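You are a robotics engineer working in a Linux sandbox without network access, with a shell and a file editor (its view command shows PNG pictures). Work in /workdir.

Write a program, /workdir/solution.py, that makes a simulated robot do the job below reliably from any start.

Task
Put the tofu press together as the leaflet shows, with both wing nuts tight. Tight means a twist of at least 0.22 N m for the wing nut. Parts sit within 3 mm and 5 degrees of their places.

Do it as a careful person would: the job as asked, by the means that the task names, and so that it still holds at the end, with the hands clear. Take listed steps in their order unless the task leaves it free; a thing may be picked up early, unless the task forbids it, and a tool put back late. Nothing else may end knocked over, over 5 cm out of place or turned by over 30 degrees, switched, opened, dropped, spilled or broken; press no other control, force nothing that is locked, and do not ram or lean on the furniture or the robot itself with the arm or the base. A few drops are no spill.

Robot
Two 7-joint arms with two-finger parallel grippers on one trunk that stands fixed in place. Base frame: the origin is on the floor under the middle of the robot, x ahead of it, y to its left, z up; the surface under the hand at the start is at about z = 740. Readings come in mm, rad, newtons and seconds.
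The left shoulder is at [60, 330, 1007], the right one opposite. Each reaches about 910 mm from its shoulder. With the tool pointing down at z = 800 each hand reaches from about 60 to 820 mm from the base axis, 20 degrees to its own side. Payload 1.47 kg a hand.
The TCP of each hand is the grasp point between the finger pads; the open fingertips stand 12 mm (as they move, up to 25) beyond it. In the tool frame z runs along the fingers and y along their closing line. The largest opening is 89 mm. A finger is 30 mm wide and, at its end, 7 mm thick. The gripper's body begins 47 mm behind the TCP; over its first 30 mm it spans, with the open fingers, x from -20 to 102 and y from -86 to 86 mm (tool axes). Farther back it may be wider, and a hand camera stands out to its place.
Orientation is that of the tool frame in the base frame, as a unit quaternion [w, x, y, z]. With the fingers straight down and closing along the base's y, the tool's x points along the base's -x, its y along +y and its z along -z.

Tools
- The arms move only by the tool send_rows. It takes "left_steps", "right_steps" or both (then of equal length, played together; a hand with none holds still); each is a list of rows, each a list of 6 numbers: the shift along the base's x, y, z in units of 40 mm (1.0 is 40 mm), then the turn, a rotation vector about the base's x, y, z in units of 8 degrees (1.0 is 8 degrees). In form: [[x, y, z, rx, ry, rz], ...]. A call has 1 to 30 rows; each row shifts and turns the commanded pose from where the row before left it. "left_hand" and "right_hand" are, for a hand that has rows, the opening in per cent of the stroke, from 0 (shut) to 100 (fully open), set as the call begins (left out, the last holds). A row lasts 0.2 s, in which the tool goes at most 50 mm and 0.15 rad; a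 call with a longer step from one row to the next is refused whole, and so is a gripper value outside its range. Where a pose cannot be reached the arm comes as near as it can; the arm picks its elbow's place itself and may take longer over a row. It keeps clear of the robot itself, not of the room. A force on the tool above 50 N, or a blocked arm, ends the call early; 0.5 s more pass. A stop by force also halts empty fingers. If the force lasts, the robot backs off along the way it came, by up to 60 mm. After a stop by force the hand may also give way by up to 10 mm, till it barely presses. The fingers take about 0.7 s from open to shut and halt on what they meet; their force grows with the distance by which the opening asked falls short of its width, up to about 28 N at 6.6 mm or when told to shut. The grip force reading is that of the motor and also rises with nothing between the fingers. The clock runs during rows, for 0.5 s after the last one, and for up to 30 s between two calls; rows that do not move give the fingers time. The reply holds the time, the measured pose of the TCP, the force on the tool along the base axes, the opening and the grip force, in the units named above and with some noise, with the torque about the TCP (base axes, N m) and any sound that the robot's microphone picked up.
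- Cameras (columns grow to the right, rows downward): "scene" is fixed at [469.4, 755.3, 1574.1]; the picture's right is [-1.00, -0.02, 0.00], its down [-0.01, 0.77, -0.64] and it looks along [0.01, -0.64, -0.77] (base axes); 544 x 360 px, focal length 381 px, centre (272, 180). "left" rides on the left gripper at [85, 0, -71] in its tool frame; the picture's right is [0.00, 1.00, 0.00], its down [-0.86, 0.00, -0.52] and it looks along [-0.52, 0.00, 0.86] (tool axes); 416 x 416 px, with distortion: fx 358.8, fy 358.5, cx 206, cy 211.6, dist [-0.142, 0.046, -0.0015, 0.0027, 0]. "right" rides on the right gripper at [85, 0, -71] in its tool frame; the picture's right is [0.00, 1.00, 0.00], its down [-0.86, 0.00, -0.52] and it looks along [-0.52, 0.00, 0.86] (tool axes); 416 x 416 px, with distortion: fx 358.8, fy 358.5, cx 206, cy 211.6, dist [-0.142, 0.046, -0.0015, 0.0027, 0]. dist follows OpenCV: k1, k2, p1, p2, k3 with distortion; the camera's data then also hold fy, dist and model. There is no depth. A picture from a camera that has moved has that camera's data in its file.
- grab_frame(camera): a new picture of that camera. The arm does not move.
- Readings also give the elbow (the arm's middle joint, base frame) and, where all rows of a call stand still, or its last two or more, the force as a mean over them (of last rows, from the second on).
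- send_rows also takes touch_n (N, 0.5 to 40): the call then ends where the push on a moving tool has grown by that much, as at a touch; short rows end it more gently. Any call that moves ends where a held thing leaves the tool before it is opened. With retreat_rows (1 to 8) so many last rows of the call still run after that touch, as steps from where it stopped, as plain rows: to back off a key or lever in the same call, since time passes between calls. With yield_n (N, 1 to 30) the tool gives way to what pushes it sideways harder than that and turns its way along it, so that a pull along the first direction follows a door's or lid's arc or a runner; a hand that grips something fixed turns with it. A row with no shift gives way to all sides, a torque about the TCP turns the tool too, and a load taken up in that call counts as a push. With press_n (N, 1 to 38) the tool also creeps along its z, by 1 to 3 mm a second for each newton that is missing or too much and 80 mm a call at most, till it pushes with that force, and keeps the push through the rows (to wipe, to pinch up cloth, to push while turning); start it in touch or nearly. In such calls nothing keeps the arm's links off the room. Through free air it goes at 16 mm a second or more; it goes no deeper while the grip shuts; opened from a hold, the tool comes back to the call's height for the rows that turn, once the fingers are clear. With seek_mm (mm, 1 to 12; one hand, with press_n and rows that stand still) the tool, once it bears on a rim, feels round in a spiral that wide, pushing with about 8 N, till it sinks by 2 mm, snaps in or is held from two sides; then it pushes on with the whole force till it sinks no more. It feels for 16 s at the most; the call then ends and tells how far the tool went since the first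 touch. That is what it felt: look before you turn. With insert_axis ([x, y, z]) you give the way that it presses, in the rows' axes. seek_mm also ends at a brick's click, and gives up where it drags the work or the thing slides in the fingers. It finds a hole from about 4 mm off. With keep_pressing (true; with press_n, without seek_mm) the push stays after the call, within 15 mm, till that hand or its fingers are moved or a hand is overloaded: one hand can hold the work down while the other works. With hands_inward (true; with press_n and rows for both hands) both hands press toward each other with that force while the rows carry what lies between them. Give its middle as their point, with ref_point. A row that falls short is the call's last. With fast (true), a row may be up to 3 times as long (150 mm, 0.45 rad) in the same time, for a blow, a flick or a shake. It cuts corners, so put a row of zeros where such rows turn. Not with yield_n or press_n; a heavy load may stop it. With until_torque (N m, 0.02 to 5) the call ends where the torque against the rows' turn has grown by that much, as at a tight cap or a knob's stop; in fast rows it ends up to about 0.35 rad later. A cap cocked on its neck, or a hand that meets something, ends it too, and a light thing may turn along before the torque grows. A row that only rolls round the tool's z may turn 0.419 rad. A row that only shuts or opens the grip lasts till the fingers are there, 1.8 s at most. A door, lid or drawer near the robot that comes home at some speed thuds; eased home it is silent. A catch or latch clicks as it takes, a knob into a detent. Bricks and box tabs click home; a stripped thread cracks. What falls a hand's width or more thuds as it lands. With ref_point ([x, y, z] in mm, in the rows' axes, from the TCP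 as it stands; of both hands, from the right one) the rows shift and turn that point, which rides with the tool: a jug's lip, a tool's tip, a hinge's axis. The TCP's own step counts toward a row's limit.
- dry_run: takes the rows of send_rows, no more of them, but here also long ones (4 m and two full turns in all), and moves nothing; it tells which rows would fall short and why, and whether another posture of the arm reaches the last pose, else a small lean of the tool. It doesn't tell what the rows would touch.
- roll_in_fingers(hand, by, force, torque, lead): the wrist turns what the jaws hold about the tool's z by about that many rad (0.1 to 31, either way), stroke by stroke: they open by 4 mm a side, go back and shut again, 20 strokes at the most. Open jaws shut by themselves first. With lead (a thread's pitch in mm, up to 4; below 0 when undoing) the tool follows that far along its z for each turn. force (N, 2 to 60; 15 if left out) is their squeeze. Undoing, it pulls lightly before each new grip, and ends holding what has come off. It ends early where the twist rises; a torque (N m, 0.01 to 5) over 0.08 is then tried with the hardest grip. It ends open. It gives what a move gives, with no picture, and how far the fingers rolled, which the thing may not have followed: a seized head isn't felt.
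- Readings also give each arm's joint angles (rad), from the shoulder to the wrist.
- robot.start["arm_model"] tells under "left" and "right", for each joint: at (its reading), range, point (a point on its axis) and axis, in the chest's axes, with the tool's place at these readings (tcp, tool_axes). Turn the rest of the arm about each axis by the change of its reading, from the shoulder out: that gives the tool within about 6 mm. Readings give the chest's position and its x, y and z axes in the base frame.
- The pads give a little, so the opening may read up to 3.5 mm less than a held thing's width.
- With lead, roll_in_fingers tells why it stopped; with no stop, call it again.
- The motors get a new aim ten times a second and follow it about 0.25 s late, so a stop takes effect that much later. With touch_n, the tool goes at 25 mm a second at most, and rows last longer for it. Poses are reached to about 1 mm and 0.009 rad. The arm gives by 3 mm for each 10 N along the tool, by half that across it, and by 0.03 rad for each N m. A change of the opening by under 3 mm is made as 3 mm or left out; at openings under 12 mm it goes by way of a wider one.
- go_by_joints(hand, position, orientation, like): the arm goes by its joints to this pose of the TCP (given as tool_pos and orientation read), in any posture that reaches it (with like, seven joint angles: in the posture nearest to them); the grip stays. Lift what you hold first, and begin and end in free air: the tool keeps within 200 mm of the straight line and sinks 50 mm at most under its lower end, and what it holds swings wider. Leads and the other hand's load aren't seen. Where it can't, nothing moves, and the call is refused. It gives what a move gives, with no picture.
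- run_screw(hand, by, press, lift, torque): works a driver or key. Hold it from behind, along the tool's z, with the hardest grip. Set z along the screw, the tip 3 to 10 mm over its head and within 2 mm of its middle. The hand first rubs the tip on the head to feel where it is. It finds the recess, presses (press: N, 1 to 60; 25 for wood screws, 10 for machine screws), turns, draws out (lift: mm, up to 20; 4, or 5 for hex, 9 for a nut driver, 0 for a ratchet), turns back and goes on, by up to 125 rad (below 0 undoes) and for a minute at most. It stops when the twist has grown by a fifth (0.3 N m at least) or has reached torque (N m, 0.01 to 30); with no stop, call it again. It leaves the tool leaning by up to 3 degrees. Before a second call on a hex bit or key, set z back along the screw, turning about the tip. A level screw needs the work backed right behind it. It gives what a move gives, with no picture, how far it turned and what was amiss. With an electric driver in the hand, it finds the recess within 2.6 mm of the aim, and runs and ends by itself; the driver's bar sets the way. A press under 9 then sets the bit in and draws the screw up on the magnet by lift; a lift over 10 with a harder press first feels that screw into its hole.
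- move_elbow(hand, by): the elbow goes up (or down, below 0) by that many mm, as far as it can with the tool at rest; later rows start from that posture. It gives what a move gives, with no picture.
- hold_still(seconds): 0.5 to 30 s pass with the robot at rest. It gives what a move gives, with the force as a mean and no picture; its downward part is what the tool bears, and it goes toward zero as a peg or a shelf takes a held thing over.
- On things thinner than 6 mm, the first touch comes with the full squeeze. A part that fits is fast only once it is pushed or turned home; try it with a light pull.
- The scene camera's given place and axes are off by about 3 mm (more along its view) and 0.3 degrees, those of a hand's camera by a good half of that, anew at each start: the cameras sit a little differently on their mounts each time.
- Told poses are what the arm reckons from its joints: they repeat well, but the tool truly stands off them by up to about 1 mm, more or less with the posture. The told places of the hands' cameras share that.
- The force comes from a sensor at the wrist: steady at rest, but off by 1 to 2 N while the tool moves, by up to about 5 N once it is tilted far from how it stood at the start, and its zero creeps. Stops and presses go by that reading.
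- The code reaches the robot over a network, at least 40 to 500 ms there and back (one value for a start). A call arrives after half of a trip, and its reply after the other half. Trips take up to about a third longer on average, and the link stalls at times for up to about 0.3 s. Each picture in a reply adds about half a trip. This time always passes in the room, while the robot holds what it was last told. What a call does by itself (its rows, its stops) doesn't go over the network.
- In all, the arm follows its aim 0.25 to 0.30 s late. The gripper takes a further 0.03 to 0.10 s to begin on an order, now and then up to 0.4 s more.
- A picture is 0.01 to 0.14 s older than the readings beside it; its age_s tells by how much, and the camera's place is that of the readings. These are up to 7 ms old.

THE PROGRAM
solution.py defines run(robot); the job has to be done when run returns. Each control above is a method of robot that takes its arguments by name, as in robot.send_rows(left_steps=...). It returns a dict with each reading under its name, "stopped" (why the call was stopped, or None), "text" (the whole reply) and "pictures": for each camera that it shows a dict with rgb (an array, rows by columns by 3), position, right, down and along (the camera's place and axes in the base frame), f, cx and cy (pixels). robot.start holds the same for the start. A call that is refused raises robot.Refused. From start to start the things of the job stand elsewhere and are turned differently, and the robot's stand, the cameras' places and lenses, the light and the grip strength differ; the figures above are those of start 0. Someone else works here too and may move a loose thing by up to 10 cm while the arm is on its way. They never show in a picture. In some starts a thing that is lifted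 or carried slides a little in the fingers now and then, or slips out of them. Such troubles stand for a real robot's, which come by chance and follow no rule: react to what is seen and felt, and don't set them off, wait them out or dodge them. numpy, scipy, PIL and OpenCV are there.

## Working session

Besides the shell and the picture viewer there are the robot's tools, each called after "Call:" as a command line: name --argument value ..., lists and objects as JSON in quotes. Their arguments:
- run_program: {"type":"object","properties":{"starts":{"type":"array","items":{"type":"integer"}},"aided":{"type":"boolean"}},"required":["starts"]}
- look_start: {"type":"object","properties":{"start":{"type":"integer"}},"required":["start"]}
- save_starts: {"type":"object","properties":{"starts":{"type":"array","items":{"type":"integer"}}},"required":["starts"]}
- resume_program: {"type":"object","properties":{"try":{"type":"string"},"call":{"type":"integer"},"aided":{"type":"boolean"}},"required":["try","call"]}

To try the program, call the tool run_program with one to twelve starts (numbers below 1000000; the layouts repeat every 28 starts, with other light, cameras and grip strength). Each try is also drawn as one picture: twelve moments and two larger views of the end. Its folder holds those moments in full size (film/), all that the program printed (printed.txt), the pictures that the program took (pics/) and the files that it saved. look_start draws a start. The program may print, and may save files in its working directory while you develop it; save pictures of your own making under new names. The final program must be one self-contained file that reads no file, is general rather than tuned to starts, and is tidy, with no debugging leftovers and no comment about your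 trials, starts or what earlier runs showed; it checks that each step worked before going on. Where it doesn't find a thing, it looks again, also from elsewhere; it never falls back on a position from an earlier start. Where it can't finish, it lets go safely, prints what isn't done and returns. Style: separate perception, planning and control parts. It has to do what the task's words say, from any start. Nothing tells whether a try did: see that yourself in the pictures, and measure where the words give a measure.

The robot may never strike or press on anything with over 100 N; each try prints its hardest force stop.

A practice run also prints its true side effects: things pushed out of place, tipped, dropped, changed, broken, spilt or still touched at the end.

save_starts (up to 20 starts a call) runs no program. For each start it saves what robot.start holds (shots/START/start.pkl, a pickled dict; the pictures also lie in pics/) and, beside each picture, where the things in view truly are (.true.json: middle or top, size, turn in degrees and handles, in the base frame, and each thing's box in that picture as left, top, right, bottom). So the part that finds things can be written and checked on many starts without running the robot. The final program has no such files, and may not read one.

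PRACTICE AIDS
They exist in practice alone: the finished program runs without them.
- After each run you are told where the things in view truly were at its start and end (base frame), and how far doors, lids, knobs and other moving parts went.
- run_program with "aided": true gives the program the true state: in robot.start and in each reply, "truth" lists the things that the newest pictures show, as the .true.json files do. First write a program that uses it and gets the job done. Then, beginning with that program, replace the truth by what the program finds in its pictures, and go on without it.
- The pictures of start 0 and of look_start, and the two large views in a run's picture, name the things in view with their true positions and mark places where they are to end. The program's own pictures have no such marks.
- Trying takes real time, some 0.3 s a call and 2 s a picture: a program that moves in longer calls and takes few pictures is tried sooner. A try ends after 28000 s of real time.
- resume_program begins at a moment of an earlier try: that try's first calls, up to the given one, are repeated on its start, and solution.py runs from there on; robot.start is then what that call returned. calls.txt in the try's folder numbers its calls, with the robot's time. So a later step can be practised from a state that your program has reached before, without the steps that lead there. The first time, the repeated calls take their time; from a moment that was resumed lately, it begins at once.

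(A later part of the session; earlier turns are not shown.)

```bash
cd /workdir && cat src/m_plan.py src/p_control.py
```

```text
class Trouble(Exception):
    """A step did not work out."""


class Impasse(Trouble):
    """Trying again would be of no use."""


def yawed(yaw, pitch=0.0):
    """The hand pointing down; at yaw 0 its camera is on the robot's side."""
    return turn(Z, yaw) @ turn(Y, pitch) @ DOWN


def backed(T, by):
    """A tool pose (or several) drawn back along its fingers."""
    return T @ pose(-by * Z)


def strain(kinematics, tools, obstacles):
    """How awkward each tool pose is for an arm; infinite where it cannot be taken."""
    q, spare = kinematics.solve(tools)
    joints = kinematics.forward(q)[1]
    links = np.stack([joints[:, 3], (joints[:, 3] + joints[:, 4]) / 2, joints[:, 4]], 1)
    room = obstacles.distance(links, 100).min(1)
    roll = np.abs(q[:, 6])
    cost = 25 * np.maximum(roll - 1.9, 0) + 0.15 * np.maximum(50 - spare, 0) + 0.01 * np.maximum(250 - spare, 0)
    cost += 20 * np.clip(0.35 - q[:, 5], 0, 0.7) + 10 * np.maximum(np.abs(q[:, 4]) - 1.3, 0)
    elbow_behind = kinematics.shoulder[0] - joints[:, 3, 0]
    cost += 0.3 * np.maximum(elbow_behind - 20, 0)
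    fine = (spare > 4) & (roll < 2.75) & (room > 75) & (elbow_behind < 115) & (np.abs(q[:, 2]) < 1.1)
    return np.where(fine, cost, np.inf)


def viewpoints(arm, target, distance, obstacles, eyes=(), probes=None, screens=None, pitches=(-12, 3, 18), apart=45):
    """Tool poses from which the arm's camera sees the target past the screens, and apart from these eyes; best first."""
    camera = arm.lens.mount
    tools = np.array([pose(target, yawed(yaw, pitch)) @ pose(-camera[:3, 3] - distance * camera[:3, 2])
                      for yaw in range(0, 360, 20) for pitch in pitches])
    places = (tools @ camera)[:, :3, 3]
    cost = strain(arm.kinematics, tools, obstacles)
    cost[obstacles.clearance(hand_shape(STROKE), tools) < 20] = np.inf
    probes = np.array([target + 10 * Z]) if probes is None else probes
    for i in np.flatnonzero(np.isfinite(cost)):
        shift, spin = gap(arm.tool, tools[i])
        cost[i] += 0.01 * shift + 0.03 * spin + 40 * (screens or obstacles).hides(probes, places[i], 0, 3).mean()
        cost[i] += sum(0.6 * max(0, apart - angle(places[i] - target, eye - target)) for eye in eyes)
    return [(cost[i], tools[i]) for i in np.argsort(cost) if np.isfinite(cost[i])]


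def side_viewpoints(arm, holder, way, scene):
    """Poses from which an arm sees what the other holds across that one's line of sight, and out of its way."""
    kind, at = holder.held.kind, holder.tool @ holder.in_hand
    swept = [(Shape().add(holder.shape(), grow=10), tool) for tool in [holder.tool, *way]]
    obstacles = scene.obstacles(more=swept + [holder.kinematics.forearm(holder.joints)])
    screens = scene.obstacles(more=[(hand_shape(holder.width), holder.tool)])
    probes, eye = apply(at, kind.shape.edge[::5]), (holder.tool @ holder.lens.mount)[:3, 3]

    def square_on(tool):
        return 0 if kind.small else 14 * np.cos(2 * np.radians(heading(tool) - heading(at))) ** 2

    options = [(cost + 0.08 * further + square_on(tool), tool) for further in (0, 35, 70, 115) for cost, tool in
               viewpoints(arm, at[:3, 3] - 25 * Z, 235 + 0.35 * kind.radius + further, obstacles, [eye], probes, screens,
                          (-44, -33, -22), 60)]
    return sorted(options, key=lambda option: option[0])


def route(arm, goal, obstacles, shape, margin=14.0):
    """Waypoints that take a shape in the arm's tool frame to the goal, clear of the obstacles."""
    start, kinematics = arm.tool, arm.kinematics
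    ends = obstacles.clearance(shape, [start, goal])

    def within_reach(T):
        for _ in range(12):
            if kinematics.solve([T])[1][0] > 5:
                break
            T = shifted(T, 12 * unit((kinematics.shoulder - T[:3, 3] + 247 * T[:3, 2]) * [1, 1, 0]))
        return T

    def room(a, b, q):
        return obstacles.clearance(shape, kinematics.path(q, a, b, 12, 0.06, 0.06)).min()

    distance, spin = gap(start, goal)
    if room(start, goal, arm.joints) >= (min(margin, ends.min() - 1) if distance < 60 and spin < 20 else margin):
        return [goal]
    lowest = max(start[2, 3], goal[2, 3])
    for aside, height in itertools.product((0, 0.35, 0.7), lowest + np.array([0, 25, 50, 80, 115, 150, 200])):
        up, over = (within_reach(shifted(T, [0, aside * (arm.home[1, 3] - T[1, 3]), height - T[2, 3]]))
                    for T in (start, goal))
        leaving, arriving = np.minimum(margin if aside else 2, ends - 0.7)
        if (room(start, up, arm.joints) >= leaving and room(up, over, arm.joints) >= margin
                and room(over, goal, kinematics.solve([over])[0][0]) >= arriving):
            return [up, over, goal]
    if margin > 5:
        return route(arm, goal, obstacles, shape, 5)
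    raise Trouble("no free way for the hand")


def skirting(scene, arm, goal, obstacles):
    """Tool poses that take a small part low along the press's near side, where the straight way leads over it."""
    frame = scene.table_frame()
    start, end = (apply(inv(frame), (T @ arm.in_hand)[:3, 3]) for T in (arm.tool, goal))
    crosses = (np.abs(np.linspace(start, end, 40)[:, :2]) < (70, 100)).all(1).any()
    if arm.held.kind.small and crosses and (start[0] < -70 or abs(start[1]) > 150):
        for height, like in itertools.product((45, 70, 100), (arm.tool, goal)):
            lane = apply(frame, [(-110, y, height) for y in np.linspace(*np.clip((start[1], end[1]), -190, 190), 16)])
            tools = np.array([shifted(like, spot - (like @ arm.in_hand)[:3, 3]) for spot in lane])
            if obstacles.clearance(arm.shape(), tools).min() > 15 and strain(arm.kinematics, tools, obstacles).max() < 40:
                return [tools[0], tools[-1]]
    return []


def free_stretch(arm, start, way, obstacles, room, least):
    """The end of the part of a straight way that leaves a hand this room, if it is long enough: one pose or none."""
    tools = np.array([shifted(start, share * way) for share in np.linspace(0.05, 1, 20)])
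    free = (obstacles.clearance(arm.shape(), tools) > room) & (strain(arm.kinematics, tools, obstacles) < 60)
    count = np.argmin(np.r_[free, False])
    return [tools[count - 1]] if 0.05 * count * np.linalg.norm(way) > least else []


def low_way(scene, arm, goal, obstacles):
    """Tool poses on the way to a goal that keep a carried part from being higher up than it has to be."""
    way = ((goal - arm.tool) @ arm.in_hand)[:3, 3]
    level = free_stretch(arm, raised(arm.tool, 20), way * [1, 1, 0], obstacles, 24, 60) if way[2] > 60 else []
    return skirting(scene, arm, goal, obstacles) or level


# ======================================================================================
# Control: the two arms.
# ======================================================================================
ROW_UNITS = np.r_[[40.0] * 3, [np.radians(8)] * 3]
STILL = np.zeros(6)
SAG = 12.0   # room left under a large part that is carried, in mm


class Link:
    """The robot and its latest readings."""

    def __init__(self, robot):
        self.robot, self.readings = robot, dict(robot.start)

    def call(self, control, **arguments):
        try:
            reply = getattr(self.robot, control)(**arguments)
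        except self.robot.Refused as refusal:
            raise Trouble(f"{control} was refused: {refusal}")
        record(self, control, arguments, reply)  #DEV
        if "left_tool_pos" in reply:
            self.readings = reply
        return reply


class Arm:
    """One arm with its gripper and camera."""

    def __init__(self, link, side):
        self.link, self.side = link, side
        self.kinematics = Kinematics(link.robot.start, side)
        self.lens = Lens(link.robot.start["pictures"][side], self.tool)
        outward = np.sign(self.kinematics.shoulder[1])
        self.home = pose([440, 490 * outward, 1015], yawed(180 + 30 * outward))
        self.other = self.held = self.in_hand = self.held_width = None

    def read(self, name):
        return self.link.readings[f"{self.side}_{name}"]

    @property
    def tool(self):
        w, x, y, z = self.read("orientation")
        return pose(self.read("tool_pos"), Rotation.from_quat([x, y, z, w]).as_matrix())

    @property
    def joints(self):
        return np.array(self.read("joint angles"), float)

    @property
    def width(self):
        return float(self.read("gripper_width"))

    @property
    def winding(self):
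        return np.degrees(self.kinematics.sense * self.joints[6])

    @property
    def parked(self):
        return gap(self.tool, self.home)[0] < 20

    def shape(self):
        """The hand and what it holds, in the tool frame."""
        shape = hand_shape(self.width)
        return shape.add(self.held.kind.shape, self.in_hand) if self.held else shape

    def send(self, steps, width=None, **options):
        """Play steps (mm and rad) as rows; gives the reason why they were stopped, if they were."""
        rows = [(step / ROW_UNITS).tolist() for step in steps]
        if width is not None:
            options[f"{self.side}_hand"] = float(np.clip(100 * width / STROKE, 0, 100))
        for first in range(0, len(rows), 30):
            stopped = self.link.call("send_rows", **{f"{self.side}_steps": rows[first:first + 30]}, **options)["stopped"]
            if stopped:
                return stopped
        return None

    def steps_through(self, waypoints):
        steps, at, q = [], self.tool, self.joints
        for waypoint in waypoints:
            poses = [at] + self.kinematics.path(q, at, waypoint)
            steps += [offset(a, b) for a, b in zip(poses, poses[1:])] + [STILL]
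            at, q = waypoint, self.kinematics.solve([waypoint])[0][0] if len(waypoints) > 1 else q
        return steps

    def move(self, *waypoints, width=None):
        """Go through free air along straight lines, coming down the last bit by feel, and check the arrival."""
        goal, steps = waypoints[-1], self.steps_through(waypoints)
        to_go = np.cumsum([np.linalg.norm(step[:3]) for step in steps[::-1]])[::-1]
        free = np.sum(to_go[1:] > 25) if steps[-2][2] < -1 and goal[2, 3] < 930 else len(steps)
        stopped = self.send(steps[:free], width) or self.send(steps[free:], width, touch_n=10)
        distance, spin = gap(self.tool, goal)
        self.check_hold()
        if stopped or distance > 8 or spin > 4:
            raise Trouble(f"the {self.side} hand was stopped {distance:.0f} mm and {spin:.0f} degrees from its aim")

    def creep(self, step, force, stride=5.0):
        """Make a small step slowly, or stop where the push has grown by this force; tells whether it has."""
        rows = int(max(np.linalg.norm(step[:3]) / stride, np.linalg.norm(step[3:]) / 0.04)) + 1
        return bool(self.send([step / rows] * rows + [STILL], touch_n=force))

    def settle(self, goal, within=0.8, points=np.zeros((1, 3)), tries=4):
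        """Creep up on a near pose until these points of the tool frame are in place; tells whether the way was free."""
        for attempt in range(tries):
            miss = (apply(goal, points) - apply(self.tool, points)) * [1, 1, 0.4]
            if np.linalg.norm(miss, axis=1).max() < within and gap(self.tool, goal)[1] < 0.7:
                break
            if self.creep(offset(self.tool, goal) * (0.6 if attempt else 1), 6):
                return False
        return True

    def roll(self, degrees, per_row, **options):
        """Turn about the vertical, clockwise from above; gives how far it went and whether it was stopped."""
        rows, before = int(abs(degrees) / per_row) + 1, self.winding
        stopped = self.send([np.r_[0, 0, 0, -np.radians(degrees / rows) * Z]] * rows + [STILL], **options)
        return (self.winding - before if stopped else degrees), bool(stopped)

    def natural(self):
        """The posture with the elbow up for the tool's pose, and whether the arm has strayed far from it."""
        q = self.kinematics.solve([self.tool])[0][0]
        elbows = self.kinematics.forward(np.array([q, self.joints]))[1][:, 3]
        return q, abs(self.joints[2]) > 1.4 or np.linalg.norm(elbows[0] - elbows[1]) > 120

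    def raise_elbow(self):
        with contextlib.suppress(Trouble):
            self.link.call("move_elbow", hand=self.side, by=200)

    def straighten(self):
        """Bring the arm back to its natural posture if it can, the tool staying where it is."""
        self.raise_elbow()
        with contextlib.suppress(Trouble):
            self.link.call("go_by_joints", hand=self.side, position=self.read("tool_pos"),
                           orientation=self.read("orientation"), like=self.natural()[0].tolist())

    def wrench(self):
        return np.array(self.read("ft_force")), np.array(self.read("ft_torque"))

    def twist(self):
        return self.read("ft_torque")[2]

    def feel(self, shift, force, stride=3.0):
        return self.creep(np.r_[shift, 0, 0, 0], force, stride)

    def probe(self, shift, force, step=0.7):
        """Go by tiny steps until the push against them, read at rest, has grown by this force; tells whether it has."""
        way = unit(shift)
        self.send([STILL] * 2)
        zero = way @ self.read("ft_force")
        for _ in range(round(np.linalg.norm(shift) / step)):
            self.send([np.r_[step * way, 0, 0, 0], STILL, STILL])
            if zero - way @ self.read("ft_force") > force:
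                return True
        return False

    def holds(self):
        """Whether the opening still is that of the grip that was taken."""
        return self.held is not None and abs(self.width - self.held_width) < 3.5

    def check_hold(self):
        if self.held and not self.holds():
            raise Trouble(f"the {self.held.kind.name} has slipped out")

    def grip(self, width):
        self.send([STILL] * 3, width)

    def look(self):
        picture = self.link.call("grab_frame", camera=self.side)["pictures"][self.side]
        return View(self.lens, picture, self.tool, self.width, [(hand_shape(self.other.width), self.other.tool)])

    def look_both(self):
        """This arm's view and, if the other one stands by, that one's too."""
        return [self.look()] + ([] if self.other.parked else [self.other.look()])


class Mover:
    """Takes one arm at a time about the scene, the other one keeping out of its way."""

    def __init__(self, robot, scene):
        self.link, self.scene = Link(robot), scene
        self.arms = [Arm(self.link, side) for side in ("left", "right")]
        for arm, other in (self.arms, self.arms[::-1]):
            arm.other, foot = other, pose(arm.kinematics.shoulder)
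            scene.walls.append((Shape().box([-90, -90, -300], [80, 90, 0]), foot))

    def obstacles(self, arm, without=(), beside=False):
        """What the arm must keep clear of, with the other hand parked or, beside it, where it is."""
        other = arm.other
        hand = Shape().add(other.shape(), grow=15), other.tool if beside else other.home
        return self.scene.obstacles(without, [hand] + [other.kinematics.forearm(other.joints)] * beside)

    def obstacles_without(self, part):
        """For each arm, and under None for both, what is in the way of taking a part."""
        return {None: self.scene.obstacles([part]), **{arm: self.obstacles(arm, [part]) for arm in self.arms}}

    def park(self, arm):
        if not arm.parked:
            self.go(arm, arm.home, True)
        if abs(arm.joints[2]) > 0.9 or arm.natural()[1]:
            arm.straighten()

    def unwind(self, arm):
        """Bring an arm that has strayed back to its natural posture: by its elbow, else at home."""
        if arm.natural()[1]:
            trace('   strayed', arm.side, arm.joints, arm.natural()[0])  #DEV
            arm.raise_elbow()
        if abs(arm.joints[2]) > 1.4 if arm.held else arm.natural()[1]:
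            trace('   still strayed', arm.side, arm.joints)  #DEV
            self.park(arm)

    def travel(self, arm, goal, beside=False, width=None):
        if not beside:
            self.park(arm.other)
        if gap(arm.tool, goal)[0] > 60:
            self.unwind(arm)
        for tool in low_way(self.scene, arm, goal, self.obstacles(arm, beside=True)) if arm.held else []:
            trace('   low way', tool[:3, 3])  #DEV
            self.go(arm, tool, beside)
        self.go(arm, goal, beside, width)

    def go(self, arm, goal, beside, width=None):
        shape = arm.shape() if width is None else arm.shape().add(finger_shape(width))
        if arm.held and not arm.held.kind.small:
            shape.add(arm.held.kind.shape, pose(SAG * Z) @ arm.in_hand)
        arm.move(*route(arm, goal, self.obstacles(arm, beside=beside), shape), width=width)

    def draw_in(self, arm):
        """Bring a part that was lifted near the border well over the mat, as far as the way is free."""
        mat, obstacles = self.scene.mat, self.obstacles(arm, beside=True)
        at, inner = apply(inv(mat), (arm.tool @ arm.in_hand)[:3, 3])[:2], np.subtract(MAT_HALF, 90)
        inward = mat[:3, :2] @ (np.clip(at, -inner, inner) - at)
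        for tool in free_stretch(arm, arm.tool, inward, obstacles, 5, 15):
            arm.move(tool)

    def reach_any(self, options, beside=False):
        """Take an open hand to the cheapest of some (cost, arm, pose) that it gets to; gives its arm, if any."""
        for _, arm, tool in sorted(options, key=lambda option: option[0]):
            try:
                self.travel(arm, tool, beside, STROKE)
                return arm
            except Trouble as trouble:
                print(f"Trying another viewpoint: {trouble}.")
        return None

    def view(self, target, distance, arms=None, earlier=(), probes=None):
        """Take a picture of the target, from another side than the earlier views."""
        eyes = [view.eye for view in earlier]
        arm = self.reach_any([(cost + 4 * arm.parked, arm, tool) for arm in arms or self.arms
                              for cost, tool in viewpoints(arm, target, distance, self.obstacles(arm), eyes, probes)[:3]])
        if arm:
            return arm.look()
        if distance > 420:
            raise Trouble("no viewpoint can be reached")
        nearer = target + 25 * unit((np.array([400, 0, 0]) - target) * [1, 1, 0])
        return self.view(nearer, distance + 35, arms, earlier, probes)

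    def stand_by(self, arm, way):
        """Post an arm to watch what the other one holds, out of the way of these poses of that one's tool."""
        options = side_viewpoints(arm, arm.other, way, self.scene)[:5]
        if not self.reach_any([(cost, arm, tool) for cost, tool in options], True):
            self.park(arm)
```

```bash
cd /workdir && cat tmp/x_b.py; tail -30 solution.py; cat devhooks.py; cat resume.py; cat tr.sh; ls runs
```

```text
SEED=3; DROPS={'press bar':[0.2],'nylon washer':[0.1,0.5],'wing nut':[0.1,0.6]}
# dev: drop parts on purpose, to practise recovery
_rng = np.random.default_rng(SEED)
_dropped = {}
def inject(handler, arm):
    part = arm.held; kind = part.kind
    if kind.name not in DROPS or _dropped.get(kind.name, 0) >= len(DROPS[kind.name]): return
    if part.pose[2, 2] < 0.9 and not kind.small: return
    k = _dropped.get(kind.name, 0); _dropped[kind.name] = k + 1
    share = DROPS[kind.name][k]
    if share is None: return
    seat = handler.scene.base @ handler.scene.free_seats(kind)[0].pose
    at = (arm.tool @ arm.in_hand)[:3, 3]
    to = at + share * (seat[:3, 3] - at) + np.r_[_rng.uniform(-15, 15, 2), 0]
    goal = shifted(arm.tool, (to - at) * [1, 1, 0] + _rng.uniform(20, 70) * Z)
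    goal = pose(goal[:3, 3], expm(_rng.normal(size=3) * [0.1, 0.1, 0.25]) @ goal[:3, :3])
    while handler.scene.obstacles().clearance(arm.shape(), [goal])[0] < 28: goal = raised(goal, 10)
    handler.mover.travel(arm, goal)
    trace('INJECT drop', kind.name, (arm.tool @ arm.in_hand)[:3, 3])
    arm.send([STILL] * 4, arm.held_width + 14)
    arm.send([STILL] * 4, 0)
    arm.check_hold()
RESUMED=pickle.loads(zlib.decompress(base64.b64decode('eJztWglYE1fXZlVExQ2RT63S6ldZY8IaULkD1G9QBFdwLwQykGBMIBk2EYt1QTTUhdEK1q9WbQVFqti668Tqp35aLNq6oVWkalUQcEGFqvyzxhAyJLb9fXz+33l4SHLPueec+57z3nsmk2yr1YlCM+rKwpzV5nIsvNpcba1CRUoUI0c6qlBFUhIixiLUViiSjmJTzliYmaHS2UiAE5/Ht5Uh8Wg0qlDIopMUqgCn6V5CH56vu5Mfn+fl7iTg+3vxBDNpJYVSishRESpVyAk9Yq47aYAvINSY94wi+adQxiE6WnpiVKFMTuGSJyilRMDK6DSpGJUEOAmFPCEzUSpPIMYZ23yegB5OVEjlqJNIniBDVJRJX38fdycPPs+T70u98gX+ZIxCf3/6I59cGc+bVPLkefv6Mn4RWawijTDg48UjFL28fMmwBF58HzIypTRB0gonb18hj7Tg7eVHI+Ut4Pmzesah4gtYXW60tHIuuGgFQ3gxU9sARo/rIeYh4Hn5+VHYePmRpv19hO5OnjRuxBifgs/Lx4sc9PXURs4CJvQlAfPw9PbhkSv09BeQNRMnQVSoEwGWlIHBgwqc/i/g8315QlZJlE7FMV3AKvD5nvQS3ak1Ux+1ReauiwMxOnMmRpQ2UdAYbMZc6q6tyhqbiTnDUPo/CoirEIbG53uRFwyttI8nL0TdXb/AqRmsNRiMiw0/96D4OQwamBFWhDCe2CS2ntfmDaK2a00Bo/o921ICg6EoagFe6h5teIHBYF8BtU5GqJtryhu4PSJp00XbETB+6mMfMPf+ShjPRw8mzmu6AoOXzDpxCTXUDIOntCdYY7mf1K5D1DpkoXEd/YiBM4WJHsLE7Gpb04bWzwql1TSZk34krnIYWgFTESPqHm3oYywR7IjWl8mZ6KZHL6MTehmgm04uerblnE4yerZlHuUQf2Ij+PBu+nkYv1hqP+cGXAqDui3168s87GDIjBD88uIxDH4+Tg3BoPHr3yY+PXMZhqyI/w45boi6sw4VaXgj99FlrpFvYvKCuTNlbteak5R+NrtQ7RtoeSqjr0NPUpeqHhZ43NW3uqZ/iMcrgCgxO9qWKYbhZfUQRG2TJI1DU5SEL/LcsiLLjHpno41X7SBPmZ2UwYuOUygR3uwUGSoVKZWiDEzdJVqJxCnkKlSZEodi+ZjamtLE1B3lYlolHwszW4SFmMdiOdgEzDnMPMxyESbxUluL0YwkhJxiES/EcpfQUku1+XAsIiJidAtxUf/CzFAsNjfEsZys2e+UEIXtrvEQ9dl9FYQRYrU1lQ1M4inxIb1J/HR9AWL28+IH58JjxwF60Q3AI6R/TbXvaJyabSVWpMnbmSywKek/TVwDaCMQHrJdei15aRWgXYtkCnlCO7O12k86RK8dE4kz1mjX5vFEJafKKD6qLeLSiU9SDRUj8SmD+JSooqvcIp78lCqhZVZiqcrQcq1pn875jlZRdh4/4NPEw66PzdsCmuclHkTzp+Cll6JTxw6IB2wZ0CuYrRAjMkzdQSkSS0XEG2tRAhKtIkikIferpM1qS2VCbFtv4RvIvzCzHEwyXG2RItBN4lyDSaT8pbDZal1j3ABSADxKozM+I1NTSPIsbuVfynxf0zJ/IswvNyimBqw6/UkonhWOT0IHf96ywtTMs9oiz0i+a3EIzlijXEumvsV5PzS075eHU/8rSWgv5/JcSTKZzhR1J5FydjRtrPUOYiFCmaMP8t/2SJhMHH0Zve7Yj2sgjr7z+8sce28gj74Szw9W/gHj8u5qEGiZTBx9gstun1QtI46+A9bNNcc6IUSSiZ0bYbdCjY3io5UuS1bAEPOG2uI0Zp5RLUd6Xye274zzNzctGIJw6+Jbz9R1G77rFgx1GnnQfJN8aHu6zTnSWvebCDFamT0qPjOaQ5eIMok8ZNgooQh2W0c3GNiRjYndCpimKc2G0Uuup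aoF0Tv7O1BnBgwp1+rMRiXMpJkqRg89Q58tpohfNWxqplGYPZf2jaitROlS7aHU9ljBG3QWAW5+cnpVgMsJGNxZeTZiWLmv3pl1bOiCzNGDAmBcc+mjil7FrjBeP/7T4vzON5jZHaMV5wY+ImY/biAU7GE8iek5qLzc+eGZ33cbvWHw282nyIulRBeFd10Ybh6Qz8y2/WYMYZ+Y/TCz7OV/ZsN4AH1E0uKQYld+pKfI4IHYQSWTiumjN5e+ELUlGpfEtLOODHhadCIXM+d2J6rh0j22cW2/FNXQIW/v/hNaz3QY2lGDxzbeJkotvojuNirZQrc0nSN6XDn1OdnSBMrGTE0hWprtmrWdBzsRnBjS3LfLg2yipfnPFPHIQU+IlmZjw7Skz64RLc2zU/PXPvgFkRS/3fySlOkzS9M+szjEIZeZPk0GsczqRbGAFkf+SGdVIy9h0pt8hO6SKXGGOyNOf8bO/kKHl0bEWWFMV69twRNorhHLO8BJKtCKVPUJG5o6zdoPg5Pq3y2/3XNXr2R2HvM8NXlLDgwu7C7NipIRXez98/E/BT3sRc+u3Nc4dVdFFgxqsvBQgp4wfo4uQVpc0/t71b1dEhi//t7twl/ciZuV0+U+RVMyAmnx9Zv/LL0taCL0Dqee/M5/CgzCaTO0uC/bhLK3C6/KVXJMh02S43poTGS2oaBsWl1ysg1/pjB3RnhfXRqzo23vS4wFlEIcXB1RUawMiZ6DSfgE6eNEMpGSaEjJbka3JZVAbXuZEBtMc9htc48cCFtMaKmtYkUqxMDBbBVmtdgkg7kh2Q4DakS8FVPB4O4dlv3RUo8/dvvRYpx9FEg7YmWJusyFUu5Ia5+31ANHQZ63GzYVuKZKoNV9YPDlwqQbcZOrwJXDYwcJXWD8waxJI3d2iwLPTvPzXxD65bJB3273XgKZtXs10E2N5WyRoQaDXgfRYmSbNSwUXhzjAgrWtTS2EFGy8yfXl/9u238uxIwDVo+Vi+POhi+UXcA5vZN4zs8xLUqiIYibRW2ybUO1IIPNIYMNNjN/Nc+wvQiNvv32/evrDdC0q6bV4/QP/W/7p5pNAyBZ0vnk03r96TiyQ5h4ukBc44bt6dTH8Vt+a0aFgK83tmzUrY8tH/8reOioDIgZB6weK+8e7ud4HFXq4fFqHaFFD4+UXDCtPnIMV7C2LCz0YdS7ssdr9M22lg/iDJOWD9cYluvb+9P+Oez/bf4hI/715G/cP4d90/1zlTFDixhajyl/sx7MqwP0d40bpdGECqIbHg06hlRM0KXRpb7Xeo9pnA8x44DVY+WZhcKh+SncNNKUpa+dvty0w+Adjf6qf8iIfz35G/fPYf//EI0iXNWJWf8CZXZ583Vp5PjEXnrtzjyIGQesHiu3r3gwIb+d02jWixm/XX1TNArV6JttLTdWRt4aw3J9e3/aP4f9v80/ZMS/nvyN++ewb7r/t55GwrL5cyMEIH43fF+XRhZB9/i1S+ZAzDhg9Vi5uPrJgYO4nBOfFWauok0T39GI9s9h/x2NTPX/1tMo/lKau0Uw7iOvLdWlUY11wI4+T+ZDzDhg9Vh54CVJ+sGj3DRys29yGPiORox/DvvvaGSq/7eeRlUOEwrO2IOxPca+1KWRoAmrvBbwCcSMA1aPlcu3pN2uP9KWRi3UVQ9+7/3z6g9NphGitk4TyWQc30KZaylFxMvMM2zPXi+e1/wKSBPbZj2G4jUUIZNP+nkGFAlRr9lREGPXeB444m161OUbpQ33V1vv17ieO/Mlqid/pUc9TUldziFvvS5D29n/Z+zfczg7Mu9pOMS1rjMHXgwUbEA54n6D2G+YwhmjMd/0q9ikGI1iHzOVtgMlQqxdY9iXho06Orh7Hbh4uemQImgNfnu4TWFk9Xk6rh2LodrRG09duIsBJ5c+X3V/WQ/yG65Nz1POY/ZfueZx56Vo0W/ntftWP48JwU961IHDN2/8tLebqV9xkg+cRUqU2n+c1Z2SlIhK5RQrUnJ+e99ChH5q0731ya4yIAhcJHtIbJ0r37N5Kosdj/+wbULoun98ClX6828Q4+DshIPj1zjLQJ/zaeoXM8KAn8vNxS2Z5pqKxOy1UwPD8GxwYWuSfDwurPjc4SWhv2jz5qb8U6aFHhGxBMWc1V2oiKXyBCeZVNxu0AdvDGnOe16PV80dFXF283owJNy21sZhBtjknfXTpzdTof5Hp588vXk9PrTMrdtKQm/Y2mXD3nfoBSYvSCwpGpquOVc0cuvVfjOAG7hx2R5+Flj/PX6XfJASMuH7rs7bTNvv2aDlGTKF3ClNpJIg7SO952bmV2sm1eDY1rp5dl9XgRSvxtwqTQC43n9WlWueEtoxo+g4MY4vLFy+gNSL7lC9/NYzX9x2Dlr+78e+0MuOK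7vblv8TdLKuc1l9DMK/yQgtIw+plNIbJbVfmYp0LhF04mlzM7P2Qj1fGXw5dV41mHRoebDL5INg/4i0b3Ov38XDxv8RfXdjMlQXtz5hz6Kt+BObl8dKfqwHw2yfiadO2wcufOrgOnP1OE3wyO9WVXa7ByoOnf3CPXk5XlDgUnpieTXo0cd34Zfo64SqtkkjC0Kewv0Migz410K7Irvr/uDsuqAvSEyCx4a2fJYUCFYsrZz6eHAqFF2Qk0c2Bj35jxeZXfEHe5ArYwRdg8DOvRuPbitXav67VJ2/pXMQuLW48aoZGohHZsdnkXa+qfQI7FL5WgF3FitFUrlTkkyEcj//a2nn6V7IsUl9lrbzdK/3/R2pmXLup3sF63eXbJ9kWhGHcZaBaU8oWVvt+3rl8/X0upu0Bgr1TuQvr5zI9utPYa6+2/m8ZXMGJ+Zzzm0dOGB7NSfmY/Z1HGxnnWtSvGHmHBEm1hO0/KugZgdxBMHqBZgUJLVNPDayTXCheeRQV3/LafM40VzS6al87/RrnGgWF+7tG25lIpoW7UVoEKJ2LLb6mB2kaV/vNaCsNALlo5Mj1/zS8woY1LQ6M1BxGC8Ymc47crgWJO1yb3qatgDa3fm4pLqgBpRcPOLn2q0Cty7+6rbDwKu4+4wpu+9dRTWbp4c3Xj12Fuxy+GxS1aE60Px+4YY9S2bjavn9br0jX2sDs1VJFErUOJfYrDt8QFWBNvsX4gZ7j3CeCzn60FlnqgBns18qEp84PnOipoHJ+jW6CrTZ3+uXvmDASBOzb208+zuGMzNa/9Ige6KmdTZZPWMXq89FtNYRUtl3sGg/+1xQBl4u+XaoKzeUy573iirpdwNwQZm/bHHh9o9MhNLqT0PZBpq3EMotET5uH7hzQ7lh58F0n40TIS4o5dexncNNhdLyL1Ql9MagPGpkT/rd+UXz9W3XwPDAtUVbMivAKnHJidTL9/B1iBDiP5oD2UYMjPmjdy0YekvVB/T7AXdEXTy6RPwK+uVfih0xKkkjLCwPWl8TimdXRTbOXFOHv1Qd8BKeOYcHxtxViIaY2mUToSLkL4jlHN+rdKB/6cyPWdVchD45DgZ/+JHPvXvEHXTZup8X2W7GlxSe7WcXHIkXZ6Sk5R6KAsdf2mqCvcM47gXJX2q3aO/CZ9IxxsQysX5M3QkuNrAtslE4Zq499uvlh+DfB3Z7P/Utwj8Om2bW81lXqCNa+tkIl+kg2RaOOV0aChqfNkaK3nMzJYoNMYx35v5WE8NEgaTw/ge7jYAN')))
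_run=run
class _Proxy:
    def __init__(s,r): s._r=r; s.start=RESUMED['start']; s.now=r.start if 'left_tool_pos' in r.start else r.send_rows(left_steps=[[0]*6])
    def __getattr__(s,k): return getattr(s._r,k)
def run(robot): _run(_Proxy(robot))


SEED=3; DROPS={'press bar':[0.2],'nylon washer':[0.1,0.5],'wing nut':[0.1,0.6]}
# dev: drop parts on purpose, to practise recovery
_rng = np.random.default_rng(SEED)
_dropped = {}
def inject(handler, arm):
    part = arm.held; kind = part.kind
    if kind.name not in DROPS or _dropped.get(kind.name, 0) >= len(DROPS[kind.name]): return
    if part.pose[2, 2] < 0.9 and not kind.small: return
    k = _dropped.get(kind.name, 0); _dropped[kind.name] = k + 1
    share = DROPS[kind.name][k]
    if share is None: return
    seat = handler.scene.base @ handler.scene.free_seats(kind)[0].pose
    at = (arm.tool @ arm.in_hand)[:3, 3]
    to = at + share * (seat[:3, 3] - at) + np.r_[_rng.uniform(-15, 15, 2), 0]
    goal = shifted(arm.tool, (to - at) * [1, 1, 0] + _rng.uniform(20, 70) * Z)
    goal = pose(goal[:3, 3], expm(_rng.normal(size=3) * [0.1, 0.1, 0.25]) @ goal[:3, :3])
    while handler.scene.obstacles().clearance(arm.shape(), [goal])[0] < 28: goal = raised(goal, 10)
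    handler.mover.travel(arm, goal)
    trace('INJECT drop', kind.name, (arm.tool @ arm.in_hand)[:3, 3])
    arm.send([STILL] * 4, arm.held_width + 14)
    arm.send([STILL] * 4, 0)
    arm.check_hold()


import pickle, time, os
np.set_printoptions(precision=2, suppress=True, linewidth=200)
RD = np.r_[1, 1, 1, [180 / np.pi] * 3]
_S = dict(n=0, t=0.0, k=0, last=None)
RESUMED = None
LIMIT = 4500
def _fmt(x):
    if isinstance(x, (float, np.floating)): return ('%.2f' if abs(x) < 1 else '%.1f') % x
    if isinstance(x, np.ndarray): return '[' + ' '.join('%.1f' % v for v in x.ravel()) + ']'
    if isinstance(x, (list, tuple)): return '(' + ' '.join(map(_fmt, x)) + ')'
    return str(x)
def trace(*a):
    with open('trace.txt', 'a') as f:
        print('%d' % _S['n'], *map(_fmt, a), file=f)
_KINDS = {k.name: k for k in (BASE, PLATE, LONG_WALL, SHORT_WALL, LID, BAR, WASHER, NUT)}
def checkpoint(job):
    sc = job.scene
    if sc.mat is None: return
    box = lambda L: [(s.frames, s.halves, T) for s, T in L]
    st = dict(n=_S['n'], start=_S['start'], table_z=sc.table_z, base=sc.base, mat=sc.mat, racks=box(sc.racks), walls=box(sc.walls),
              parts=[(p.kind.name, p.pose, SEATS.index(p.seat) if p.seat else None, p.on_base, p.inspected) for p in sc.parts],
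              lens=[(a.lens.error, a.lens.mat_colour) for a in job.mover.arms])
    with open('states.pkl', 'ab') as f: pickle.dump(st, f)
def load_state(job, st):
    def shapes(L):
        out = []
        for fr, h, T in L:
            s = Shape(); s.frames, s.halves = fr, h; out.append((s, T))
        return out
    sc = job.scene; sc.table_z, sc.base, sc.mat, sc.racks, sc.walls, sc.unexplored = st['table_z'], st['base'], st['mat'], shapes(st['racks']), shapes(st['walls']), []
    for k, T, i, ob, ins in st['parts']:
        p = Part(_KINDS[k], T); p.seat, p.on_base, p.inspected = None if i is None else SEATS[i], ob, ins; sc.parts.append(p)
    for a, (e, c) in zip(job.mover.arms, st['lens']): a.lens.error, a.lens.mat_colour = e, c
def inject(handler, arm): pass
def restore(job):
    s = dict(job.mover.link.robot.start); s.pop('truth', None)
    s['pictures'] = {k: dict(s['pictures'][k], rgb=np.zeros((416, 416, 0), np.uint8)) for k in ('left', 'right')}
    _S['start'] = s
    if RESUMED:
        load_state(job, RESUMED); job.mover.link.readings = dict(job.mover.link.robot.now); _S['n'] = RESUMED['n']
def record(link, control, arguments, reply):
    _S['n'] += 1; _S['t'] = reply.get('time', _S['t'])
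    if _S['t'] > LIMIT: raise KeyboardInterrupt('dev time limit')
    if reply.get('stopped') and 'as much as was asked' not in reply['stopped']:
        trace('   STOP', reply['stopped'][:200])
    for line in reply.get('text', '').split('\n'):
        if 'sound' in line or 'heard' in line or 'microphone' in line:
            trace('   SOUND', line[:200])
    if control != 'grab_frame':
        with open('log.pkl', 'ab') as f:
            pickle.dump((_S['n'], control, arguments, {k: v for k, v in reply.items() if k not in ('pictures',)}), f)
    else:
        side = arguments['camera']; p = dict(reply['pictures'][side]); p['rgb'] = cv2.imencode('.png', p['rgb'])[1]
        with open('pictures.pkl', 'ab') as f:
            pickle.dump((_S['n'], side, p, {k: v for k, v in link.readings.items() if k not in ('pictures', 'text', 'arm_model', 'truth')}, reply.get('truth')), f)
def sketch(tag, views, placed):
    ims = []
    for v in views:
        im = cv2.resize(v.image[..., ::-1].astype(np.uint8), None, fx=2, fy=2, interpolation=cv2.INTER_CUBIC)
        for i, (sh, T) in enumerate(placed):
            m = EdgeMatch(sh, T, v, Solids(placed[:i] + placed[i + 1:]), 1.5)
            for u, s in zip(v.project(apply(T, m.local)), m.support):
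                cv2.circle(im, tuple(((u + .5) * 2 - .5).round().astype(int)), 1, ((0, 255, 0) if i else (255, 255, 0)) if s > .5 else (0, 0, 255), -1)
        ims.append(im)
    cv2.imwrite('k%04d_%s.jpg' % (_S['n'], tag), np.hstack(ims), [1, 80])
    with open('fits.pkl', 'ab') as f:
        names = {id(k.shape): k.name for k in (BASE, PLATE, LONG_WALL, SHORT_WALL, LID, BAR, WASHER, NUT)}
        pickle.dump((_S['n'], tag, [v.lens.error for v in views], [(names[id(s)], T) for s, T in placed]), f)
_call = Link.call
_T = dict(last=time.time(), own=0.0, cpu=time.process_time())
def _timed(self, control, **arguments):
    t0 = time.time(); own, cpu = t0 - _T['last'], time.process_time() - _T['cpu']; sim0 = _S['t']
    try: return _call(self, control, **arguments)
    finally:
        _T['last'], _T['cpu'] = time.time(), time.process_time()
        with open('times.txt', 'a') as f: print(_S['n'], control, '%.2f %.2f %.2f %.2f' % (own, cpu, _T['last'] - t0, _S['t'] - sim0), file=f)
Link.call = _timed
# usage: resume.py run call  -> builds solution.py to go on from the last checkpoint at or before that call
import sys,pickle,base64,zlib,glob,os
d=glob.glob('runs/'+sys.argv[1])[0]; S=[]
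with open(d+'/states.pkl','rb') as h:
    while True:
        try: S.append(pickle.load(h))
        except EOFError: break
st=[s for s in S if s['n']<=int(sys.argv[2])][-1]
open('tmp/res.py','w').write('''import base64,zlib
RESUMED=pickle.loads(zlib.decompress(base64.b64decode(%r)))
_run=run
class _Proxy:
    def __init__(s,r): s._r=r; s.start=RESUMED['start']; s.now=r.start if 'left_tool_pos' in r.start else r.send_rows(left_steps=[[0]*6])
    def __getattr__(s,k): return getattr(s._r,k)
def run(robot): _run(_Proxy(robot))
'''%base64.b64encode(zlib.compress(pickle.dumps(st))).decode())
os.system('python build.py dev tmp/res.py '+' '.join(sys.argv[3:])); print('resume',d.split('/')[1],'call',st['n'])
#!/bin/bash
# tr.sh run from to [grep -v pattern]
awk -v a=${2:-0} -v b=${3:-99999} '$1+0>=a && $1+0<=b || $1!~/^[0-9]+$/' runs/$1/trace.txt | grep -v "${4:-follow\|found\|twist\|above\|at part\|press q\|review}" | sed 's/  */ /g' | cut -c1-165
002_start1
004_start17
005_start0
006_start1
007_start1
008_start0
008_start2
009_start32
009_start35
009_start38
009_start44
009_start48
009_start49
009_start52
009_start55
010_start12
011_start12
012_start1
012_start3
013_start1
014_start3
015_start3
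016_start3
017_start18
017_start22
018_start18
019_start18
020_start18
021_start7
022_start7
023_start7
024_start117
025_start114
025_start139
026_start116
026_start121
026_start122
027_start113
027_start119
027_start132
028_start132
029_start133
029_start136
029_start160
030_start133
031_start133
```

Call:
resume_program --try "031_start133" --call 482

```text
start 133: the program ran to its end; ended at 2315 s after 479 calls; force stops 0; side effects: tp nut0 is still touched; picture: runs/032_start133/film.png
truly, at the start (base frame, mm): drain plate middle [405.0, 295.0, 765.0], turned -90.0 degrees; long wall middle [495.0, 295.0, 788.0], turned -90.0 degrees; long wall middle [575.0, 295.0, 788.0], turned -90.0 degrees; short wall middle [425.0, -245.0, 780.0], turned -90.0 degrees; short wall middle [500.0, -245.0, 780.0], turned -90.0 degrees; short wall middle [575.0, -245.0, 780.0], turned -90.0 degrees; pressing lid middle [503.0, -443.0, 786.0], turned -124.0 degrees; pressing lid middle [367.0, -386.0, 791.0], turned -178.0 degrees; press bar middle [575.0, 0.0, 763.0], turned -90.0 degrees; nylon washer middle [297.0, 24.0, 758.0], turned -108.0 degrees; nylon washer middle [282.0, -65.0, 752.0], turned 29.0 degrees; wing nut middle [623.0, -333.0, 748.0], turned 64.0 degrees; wing nut middle [355.0, -300.0, 765.0], turned -90.0 degrees; press base middle [450.0, 0.0, 823.0], turned -90.0 degrees; tofu press board middle [450.0, 0.0, 753.0], turned -90.0 degrees; tofu press leaflet middle [815.0, -280.0, 873.0], turned -89.0 degrees
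truly, at the end (base frame, mm): drain plate middle [422.0, 8.0, 780.0], turned 86.0 degrees; long wall middle [387.0, 10.0, 802.0], turned 86.0 degrees; long wall middle [457.0, 5.0, 802.0], turned -94.0 degrees; short wall middle [422.0, 8.0, 810.0], turned -4.0 degrees; short wall middle [485.0, -253.0, 766.0], turned 89.0 degrees; short wall middle [533.0, -168.0, 780.0], turned -95.0 degrees; pressing lid middle [419.0, -32.0, 821.0], turned 86.0 degrees; pressing lid middle [425.0, 46.0, 821.0], turned -94.0 degrees; press bar middle [423.0, 8.0, 867.0], turned -94.0 degrees; nylon washer middle [413.0, -117.0, 880.0], turned 137.0 degrees; nylon washer middle [432.0, 132.0, 880.0], turned 110.0 degrees; wing nut middle [435.0, -493.0, 991.0], turned 5.0 degrees; wing nut middle [412.0, -117.0, 896.0], turned -24.0 degrees
Trying again: the pressing lid is not where it was.
Trying again: the press bar has slipped out.
Trying again: the nylon washer has slipped out.
Trying again: the nylon washer has slipped out.
Trying again: the wing nut has slipped out.
Trying again: the wing nut has slipped out.
Trying again: the right hand was stopped 23 mm and 0 degrees from its aim.
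Trying again: the right hand was stopped 23 mm and 0 degrees from its aim.
Trying again: the right hand was stopped 23 mm and 0 degrees from its aim.
Trying again: the right hand was stopped 23 mm and 0 degrees from its aim.
Trying again: the right hand was stopped 23 mm and 0 degrees from its aim.
Trying again: the right hand was stopped 23 mm and 0 degrees from its aim.
Trying again: the right hand was stopped 24 mm and 0 degrees from its aim.
Trying again: the right hand was stopped 23 mm and 0 degrees from its aim.
Trying again: the right hand was stopped 23 mm and 0 degrees from its aim.
Trying again: the right hand was stopped 23 mm and 0 degrees from its aim.
Trying again: the right hand was stopped 23 mm and 0 degrees from its aim.
Trying again: the right hand was stopped 23 mm and 0 degrees from its aim.
Trying again: the right hand was stopped 23 mm and 0 degrees from its aim.
Trying again: the right hand was stopped 23 mm and 0 degrees from its aim.
Trying again: the right hand was stopped 23 mm and 0 degrees from its aim.
Trying again: the right hand was stopped 23 mm and 0 degrees from its aim.
Trying again: the right hand was stopped 23 mm and 0 degrees from its aim.
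Trying again: the right hand was stopped 23 mm and 1 degrees from its aim.
Trying again: the right hand was stopped 24 mm and 0 degrees from its aim.
Trying again: the right hand was stopped 23 mm and 0 degrees from its aim.
Trying again: the right hand was stopped 23 mm and 0 degrees from its aim.
Trying again: the right hand was stopped 23 mm and 0 degrees from its aim.
Trying again: the right hand was stopped 23 mm and 0 degrees from its aim.
Trying again: the right hand was stopped 23 mm and 0 degrees from its aim.
Giving up: a step failed again and again.
While leaving: the right hand was stopped 23 mm and 1 degrees from its aim.
Not done: a wing nut is not in place; the wing nuts are not tight.
```

```bash
cd /workdir && ./tr.sh 032_start133 0 99999 "found\|above\|twist\|push\|at part\|press q\|held q\|False 0 False\| end \|seated\| left [0-9-]\|torque grew\|turned\|pulled\|strayed" | head -220
```

```text
490 inspect pressing lid [431.5 -259.9 773.4] ((106 0.05 -0.99))
496 review pressing lid [366.0 -387.0 789.0] q 0.81 p 0.90 n 598
496 review wing nut [354.0 -301.0 763.0] q 0.82 p 0.82 n 589
496 review wing nut [623.0 -334.0 747.0] q 0.69 p 0.75 n 260
496 guess pressing lid [432.0 -260.0 773.0] q 0.05 p -0.99 n 611
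496 TROUBLE the pressing lid is not where it was
504 inspect pressing lid [503.1 -444.4 785.1] ((14 0.82 0.93) (14 0.82 0.93) (14 0.37 0.63) (14 0.38 0.63))
504 pressing lid SEAT right cost 2.9 [503.1 -444.4 785.1] tilt 14.2 lean 14.2 0.09 w 20 skew 0 firm True to [450.6 -38.5 819.6] 0.09
507 confirm [-0.4 0.0 0.1 0.3 0.2 0.1] q 0.71 p 0.86 n 205
510 gripped 20.1 20 (0.00 1.1 0.80)
512 low way [479.0 -208.7 881.0]
531 pressing lid SEAT right cost 5.7 [366.5 -387.0 789.5] tilt 0.16 lean 15.1 15.0 w 20 skew 0 firm True to [450.1 37.4 819.4] 0.10
535 confirm [-0.6 0.1 -0.1 -0.1 -0.1 0.1] q 0.74 p 0.92 n 205
538 gripped 20.1 20 (0.50 0.50 -1.1)
557 press bar SEAT left cost 5.0 [579.2 -2.2 761.3] tilt 0.08 lean 0.08 0.10 w 30 skew 0 firm True to [450.5 -1.5 865.7] 0.10
561 confirm [-0.5 1.2 -0.1 0.1 0.1 0.0] q 0.89 p 0.90 n 138
564 gripped 30.0 30 (-0.10 -0.40 0.00)
566 INJECT drop press bar [544.6 -9.7 867.8]
568 TROUBLE the press bar has slipped out
576 guess press bar [582.0 -0.0 761.0] q 0.17 p 0.33 n 663
583 inspect press bar [590.5 -15.9 761.1] ((0 0.92 0.86) (0 0.92 0.86) (0 0.92 0.86) (0 0.92 0.86))
583 press bar SEAT left cost 5.5 [590.5 -15.9 761.1] tilt 0.18 lean 0.18 0.10 w 30 skew 0 firm True to [450.5 -1.5 865.7] 0.10
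587 confirm [0.3 0.7 0.2 0.1 0.2 -0.0] q 0.88 p 0.90 n 138
590 gripped 30.0 30 (0.10 -0.10 -0.10)
616 inspect nylon washer [296.6 24.5 756.1] ((0 0.83 0.76) (0 0.83 0.76) (15 0.47 0.69) (23 0.35 0.67))
622 inspect nylon washer [281.7 -64.6 750.0] ((54 0.76 0.74) (54 0.76 0.74) (54 0.77 0.74) (54 0.77 0.74))
622 nylon washer SEAT right cost 10.7 [296.6 24.5 756.1] tilt 0.04 lean 0.04 0.07 w 24.5 skew 0 firm True to [449.6 -125.6 877.9] 0.07
626 confirm [0.0 -1.8 0.1 -0.0 -0.0 -0.8] q 0.77 p 0.74 n 65
631 gripped 23.1 24.5 (0.80 -0.10 2.7)
634 INJECT drop nylon washer [326.0 29.3 834.4]
636 TROUBLE the nylon washer has slipped out
644 review nylon washer [282.0 -65.0 750.0] q 0.80 p 0.76 n 199
644 guess nylon washer [296.0 22.0 756.0] q 0.05 p -0.92 n 198
651 inspect nylon washer [302.7 -9.1 756.4] ((0 0.77 0.66) (0 0.76 0.66) (20 0.47 0.69) (20 0.45 0.69))
651 nylon washer SEAT right cost 10.4 [302.7 -9.1 756.4] tilt 0.03 lean 0.03 0.07 w 24.5 skew 0 firm True to [449.6 -125.6 877.9] 0.07
654 confirm [-0.5 -0.1 -0.1 -0.0 0.0 0.8] q 0.75 p 0.61 n 65
657 gripped 24.9 24.5 (1.3 0.60 2.5)
659 low way [339.8 -9.0 844.0]
660 low way [340.1 60.1 844.1]
662 INJECT drop nylon washer [384.8 57.9 893.1]
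663 SOUND heard: thud
664 TROUBLE the nylon washer has slipped out
673 review nylon washer [282.0 -67.0 751.0] q 0.78 p 0.75 n 188
673 guess nylon washer [302.0 -9.0 756.0] q 0.05 p -0.93 n 199
682 inspect nylon washer [384.3 57.1 778.2] ((0 0.79 0.78) (0 0.79 0.78) (0 0.79 0.78) (0 0.79 0.78))
682 nylon washer SEAT right cost 24.3 [384.3 57.1 778.2] tilt 0.04 lean 0.04 0.07 w 24.5 skew 0 firm True to [449.6 -125.6 877.9] 0.07
685 confirm [-0.1 0.2 -0.1 -0.0 0.0 -0.2] q 0.79 p 0.71 n 65
688 gripped 24.9 24.5 (0.50 0.40 0.50)
694 slid q 0.53 98 [0.7 0.2 -0.2 -0.1 2.5 0.7]
706 nylon washer SEAT left cost 28.7 [281.9 -66.3 750.5] tilt 53.1 lean 35.2 18.0 w 24.5 skew 0 firm True to [450.9 124.1 878.3] 0.04
711 confirm [0.6 1.4 0.3 -1.0 -2.3 -0.2] q 0.67 p 0.59 n 57
714 gripped 23.1 24.5 (-1.8 0.70 4.2)
745 inspect wing nut [354.4 -301.0 763.4] ((0 0.76 0.84) (0 0.76 0.84) (0 0.77 0.85) (11 0.50 0.76))
751 inspect wing nut [622.9 -333.7 746.3] ((90 0.69 0.40) (90 0.69 0.40) (145 0.30 0.20) (42 0.30 0.22))
751 wing nut SEAT left cost 10.7 [354.4 -301.0 763.4] tilt 0.11 lean 0.11 0.02 w 15.5 skew 0 firm True to [450.5 124.1 893.6] 0.02
755 confirm [0.3 0.8 -0.2 0.1 -0.0 -0.1] q 0.73 p 0.64 n 164
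758 gripped 15.9 15.5 (0.40 -0.30 0.00)
761 INJECT drop wing nut [391.7 -261.4 803.0]
763 TROUBLE the wing nut has slipped out
772 guess wing nut [354.0 -300.0 763.0] q 0.03 p -0.92 n 590
781 inspect wing nut [390.2 -259.5 763.4] ((0 0.78 0.84) (0 0.78 0.84) (11 0.52 0.76) (12 0.48 0.76))
781 wing nut SEAT right cost 4.5 [390.2 -259.5 763.4] tilt 0.12 lean 0.12 0.02 w 15.5 skew 0 firm True to [450.1 -125.9 893.7] 0.02
783 confirm [0.1 -0.1 -0.2 0.0 -0.1 0.1] q 0.73 p 0.64 n 164
786 gripped 15.9 15.5 (0.30 0.90 0.60)
787 low way [339.9 -191.2 838.5]
788 low way [340.2 -27.3 838.5]
790 INJECT drop wing nut [439.5 -27.8 916.8]
792 TROUBLE the wing nut has slipped out
800 guess wing nut [390.0 -259.0 763.0] q 0.04 p -0.76 n 114
806 inspect wing nut [439.8 -28.2 885.7] ((0 0.80 0.71) (0 0.80 0.71) (0 0.80 0.71) (14 0.47 0.53))
806 wing nut SEAT right cost 5.3 [439.8 -28.2 885.7] tilt 0.04 lean 0.04 0.02 w 15.5 skew 0 firm True to [450.1 -125.9 893.7] 0.02
808 confirm [-0.0 0.2 -0.0 -0.0 -0.0 0.7] q 0.70 p 0.34 n 164
811 gripped 15.9 15.5 (0.50 0.90 0.70)
877 wing nut DOWN right cost 90.3 [622.9 -333.7 746.3] tilt 89.8 lean 0.00 16.6 w 24.0 skew 0 firm False to [524.7 -240.4 760.3] 85.0
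880 confirm [-2.2 -0.4 -3.3 -0.6 2.6 1.0] q 0.79 p 0.69 n 182
883 gripped 16.5 24.0 (2.1 0.50 5.5)
887 TROUBLE the right hand was stopped 23 mm and 0 degrees from its aim
890 TROUBLE the right hand was stopped 23 mm and 0 degrees from its aim
893 TROUBLE the right hand was stopped 23 mm and 0 degrees from its aim
896 TROUBLE the right hand was stopped 23 mm and 0 degrees from its aim
899 TROUBLE the right hand was stopped 23 mm and 0 degrees from its aim
902 TROUBLE the right hand was stopped 23 mm and 0 degrees from its aim
905 TROUBLE the right hand was stopped 24 mm and 0 degrees from its aim
908 TROUBLE the right hand was stopped 23 mm and 0 degrees from its aim
911 TROUBLE the right hand was stopped 23 mm and 0 degrees from its aim
914 TROUBLE the right hand was stopped 23 mm and 0 degrees from its aim
917 TROUBLE the right hand was stopped 23 mm and 0 degrees from its aim
920 TROUBLE the right hand was stopped 23 mm and 0 degrees from its aim
923 TROUBLE the right hand was stopped 23 mm and 0 degrees from its aim
926 TROUBLE the right hand was stopped 23 mm and 0 degrees from its aim
929 TROUBLE the right hand was stopped 23 mm and 0 degrees from its aim
932 TROUBLE the right hand was stopped 23 mm and 0 degrees from its aim
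935 TROUBLE the right hand was stopped 23 mm and 0 degrees from its aim
938 TROUBLE the right hand was stopped 23 mm and 1 degrees from its aim
941 TROUBLE the right hand was stopped 24 mm and 0 degrees from its aim
944 TROUBLE the right hand was stopped 23 mm and 0 degrees from its aim
947 TROUBLE the right hand was stopped 23 mm and 0 degrees from its aim
950 TROUBLE the right hand was stopped 23 mm and 0 degrees from its aim
953 TROUBLE the right hand was stopped 23 mm and 0 degrees from its aim
956 TROUBLE the right hand was stopped 23 mm and 0 degrees from its aim
```

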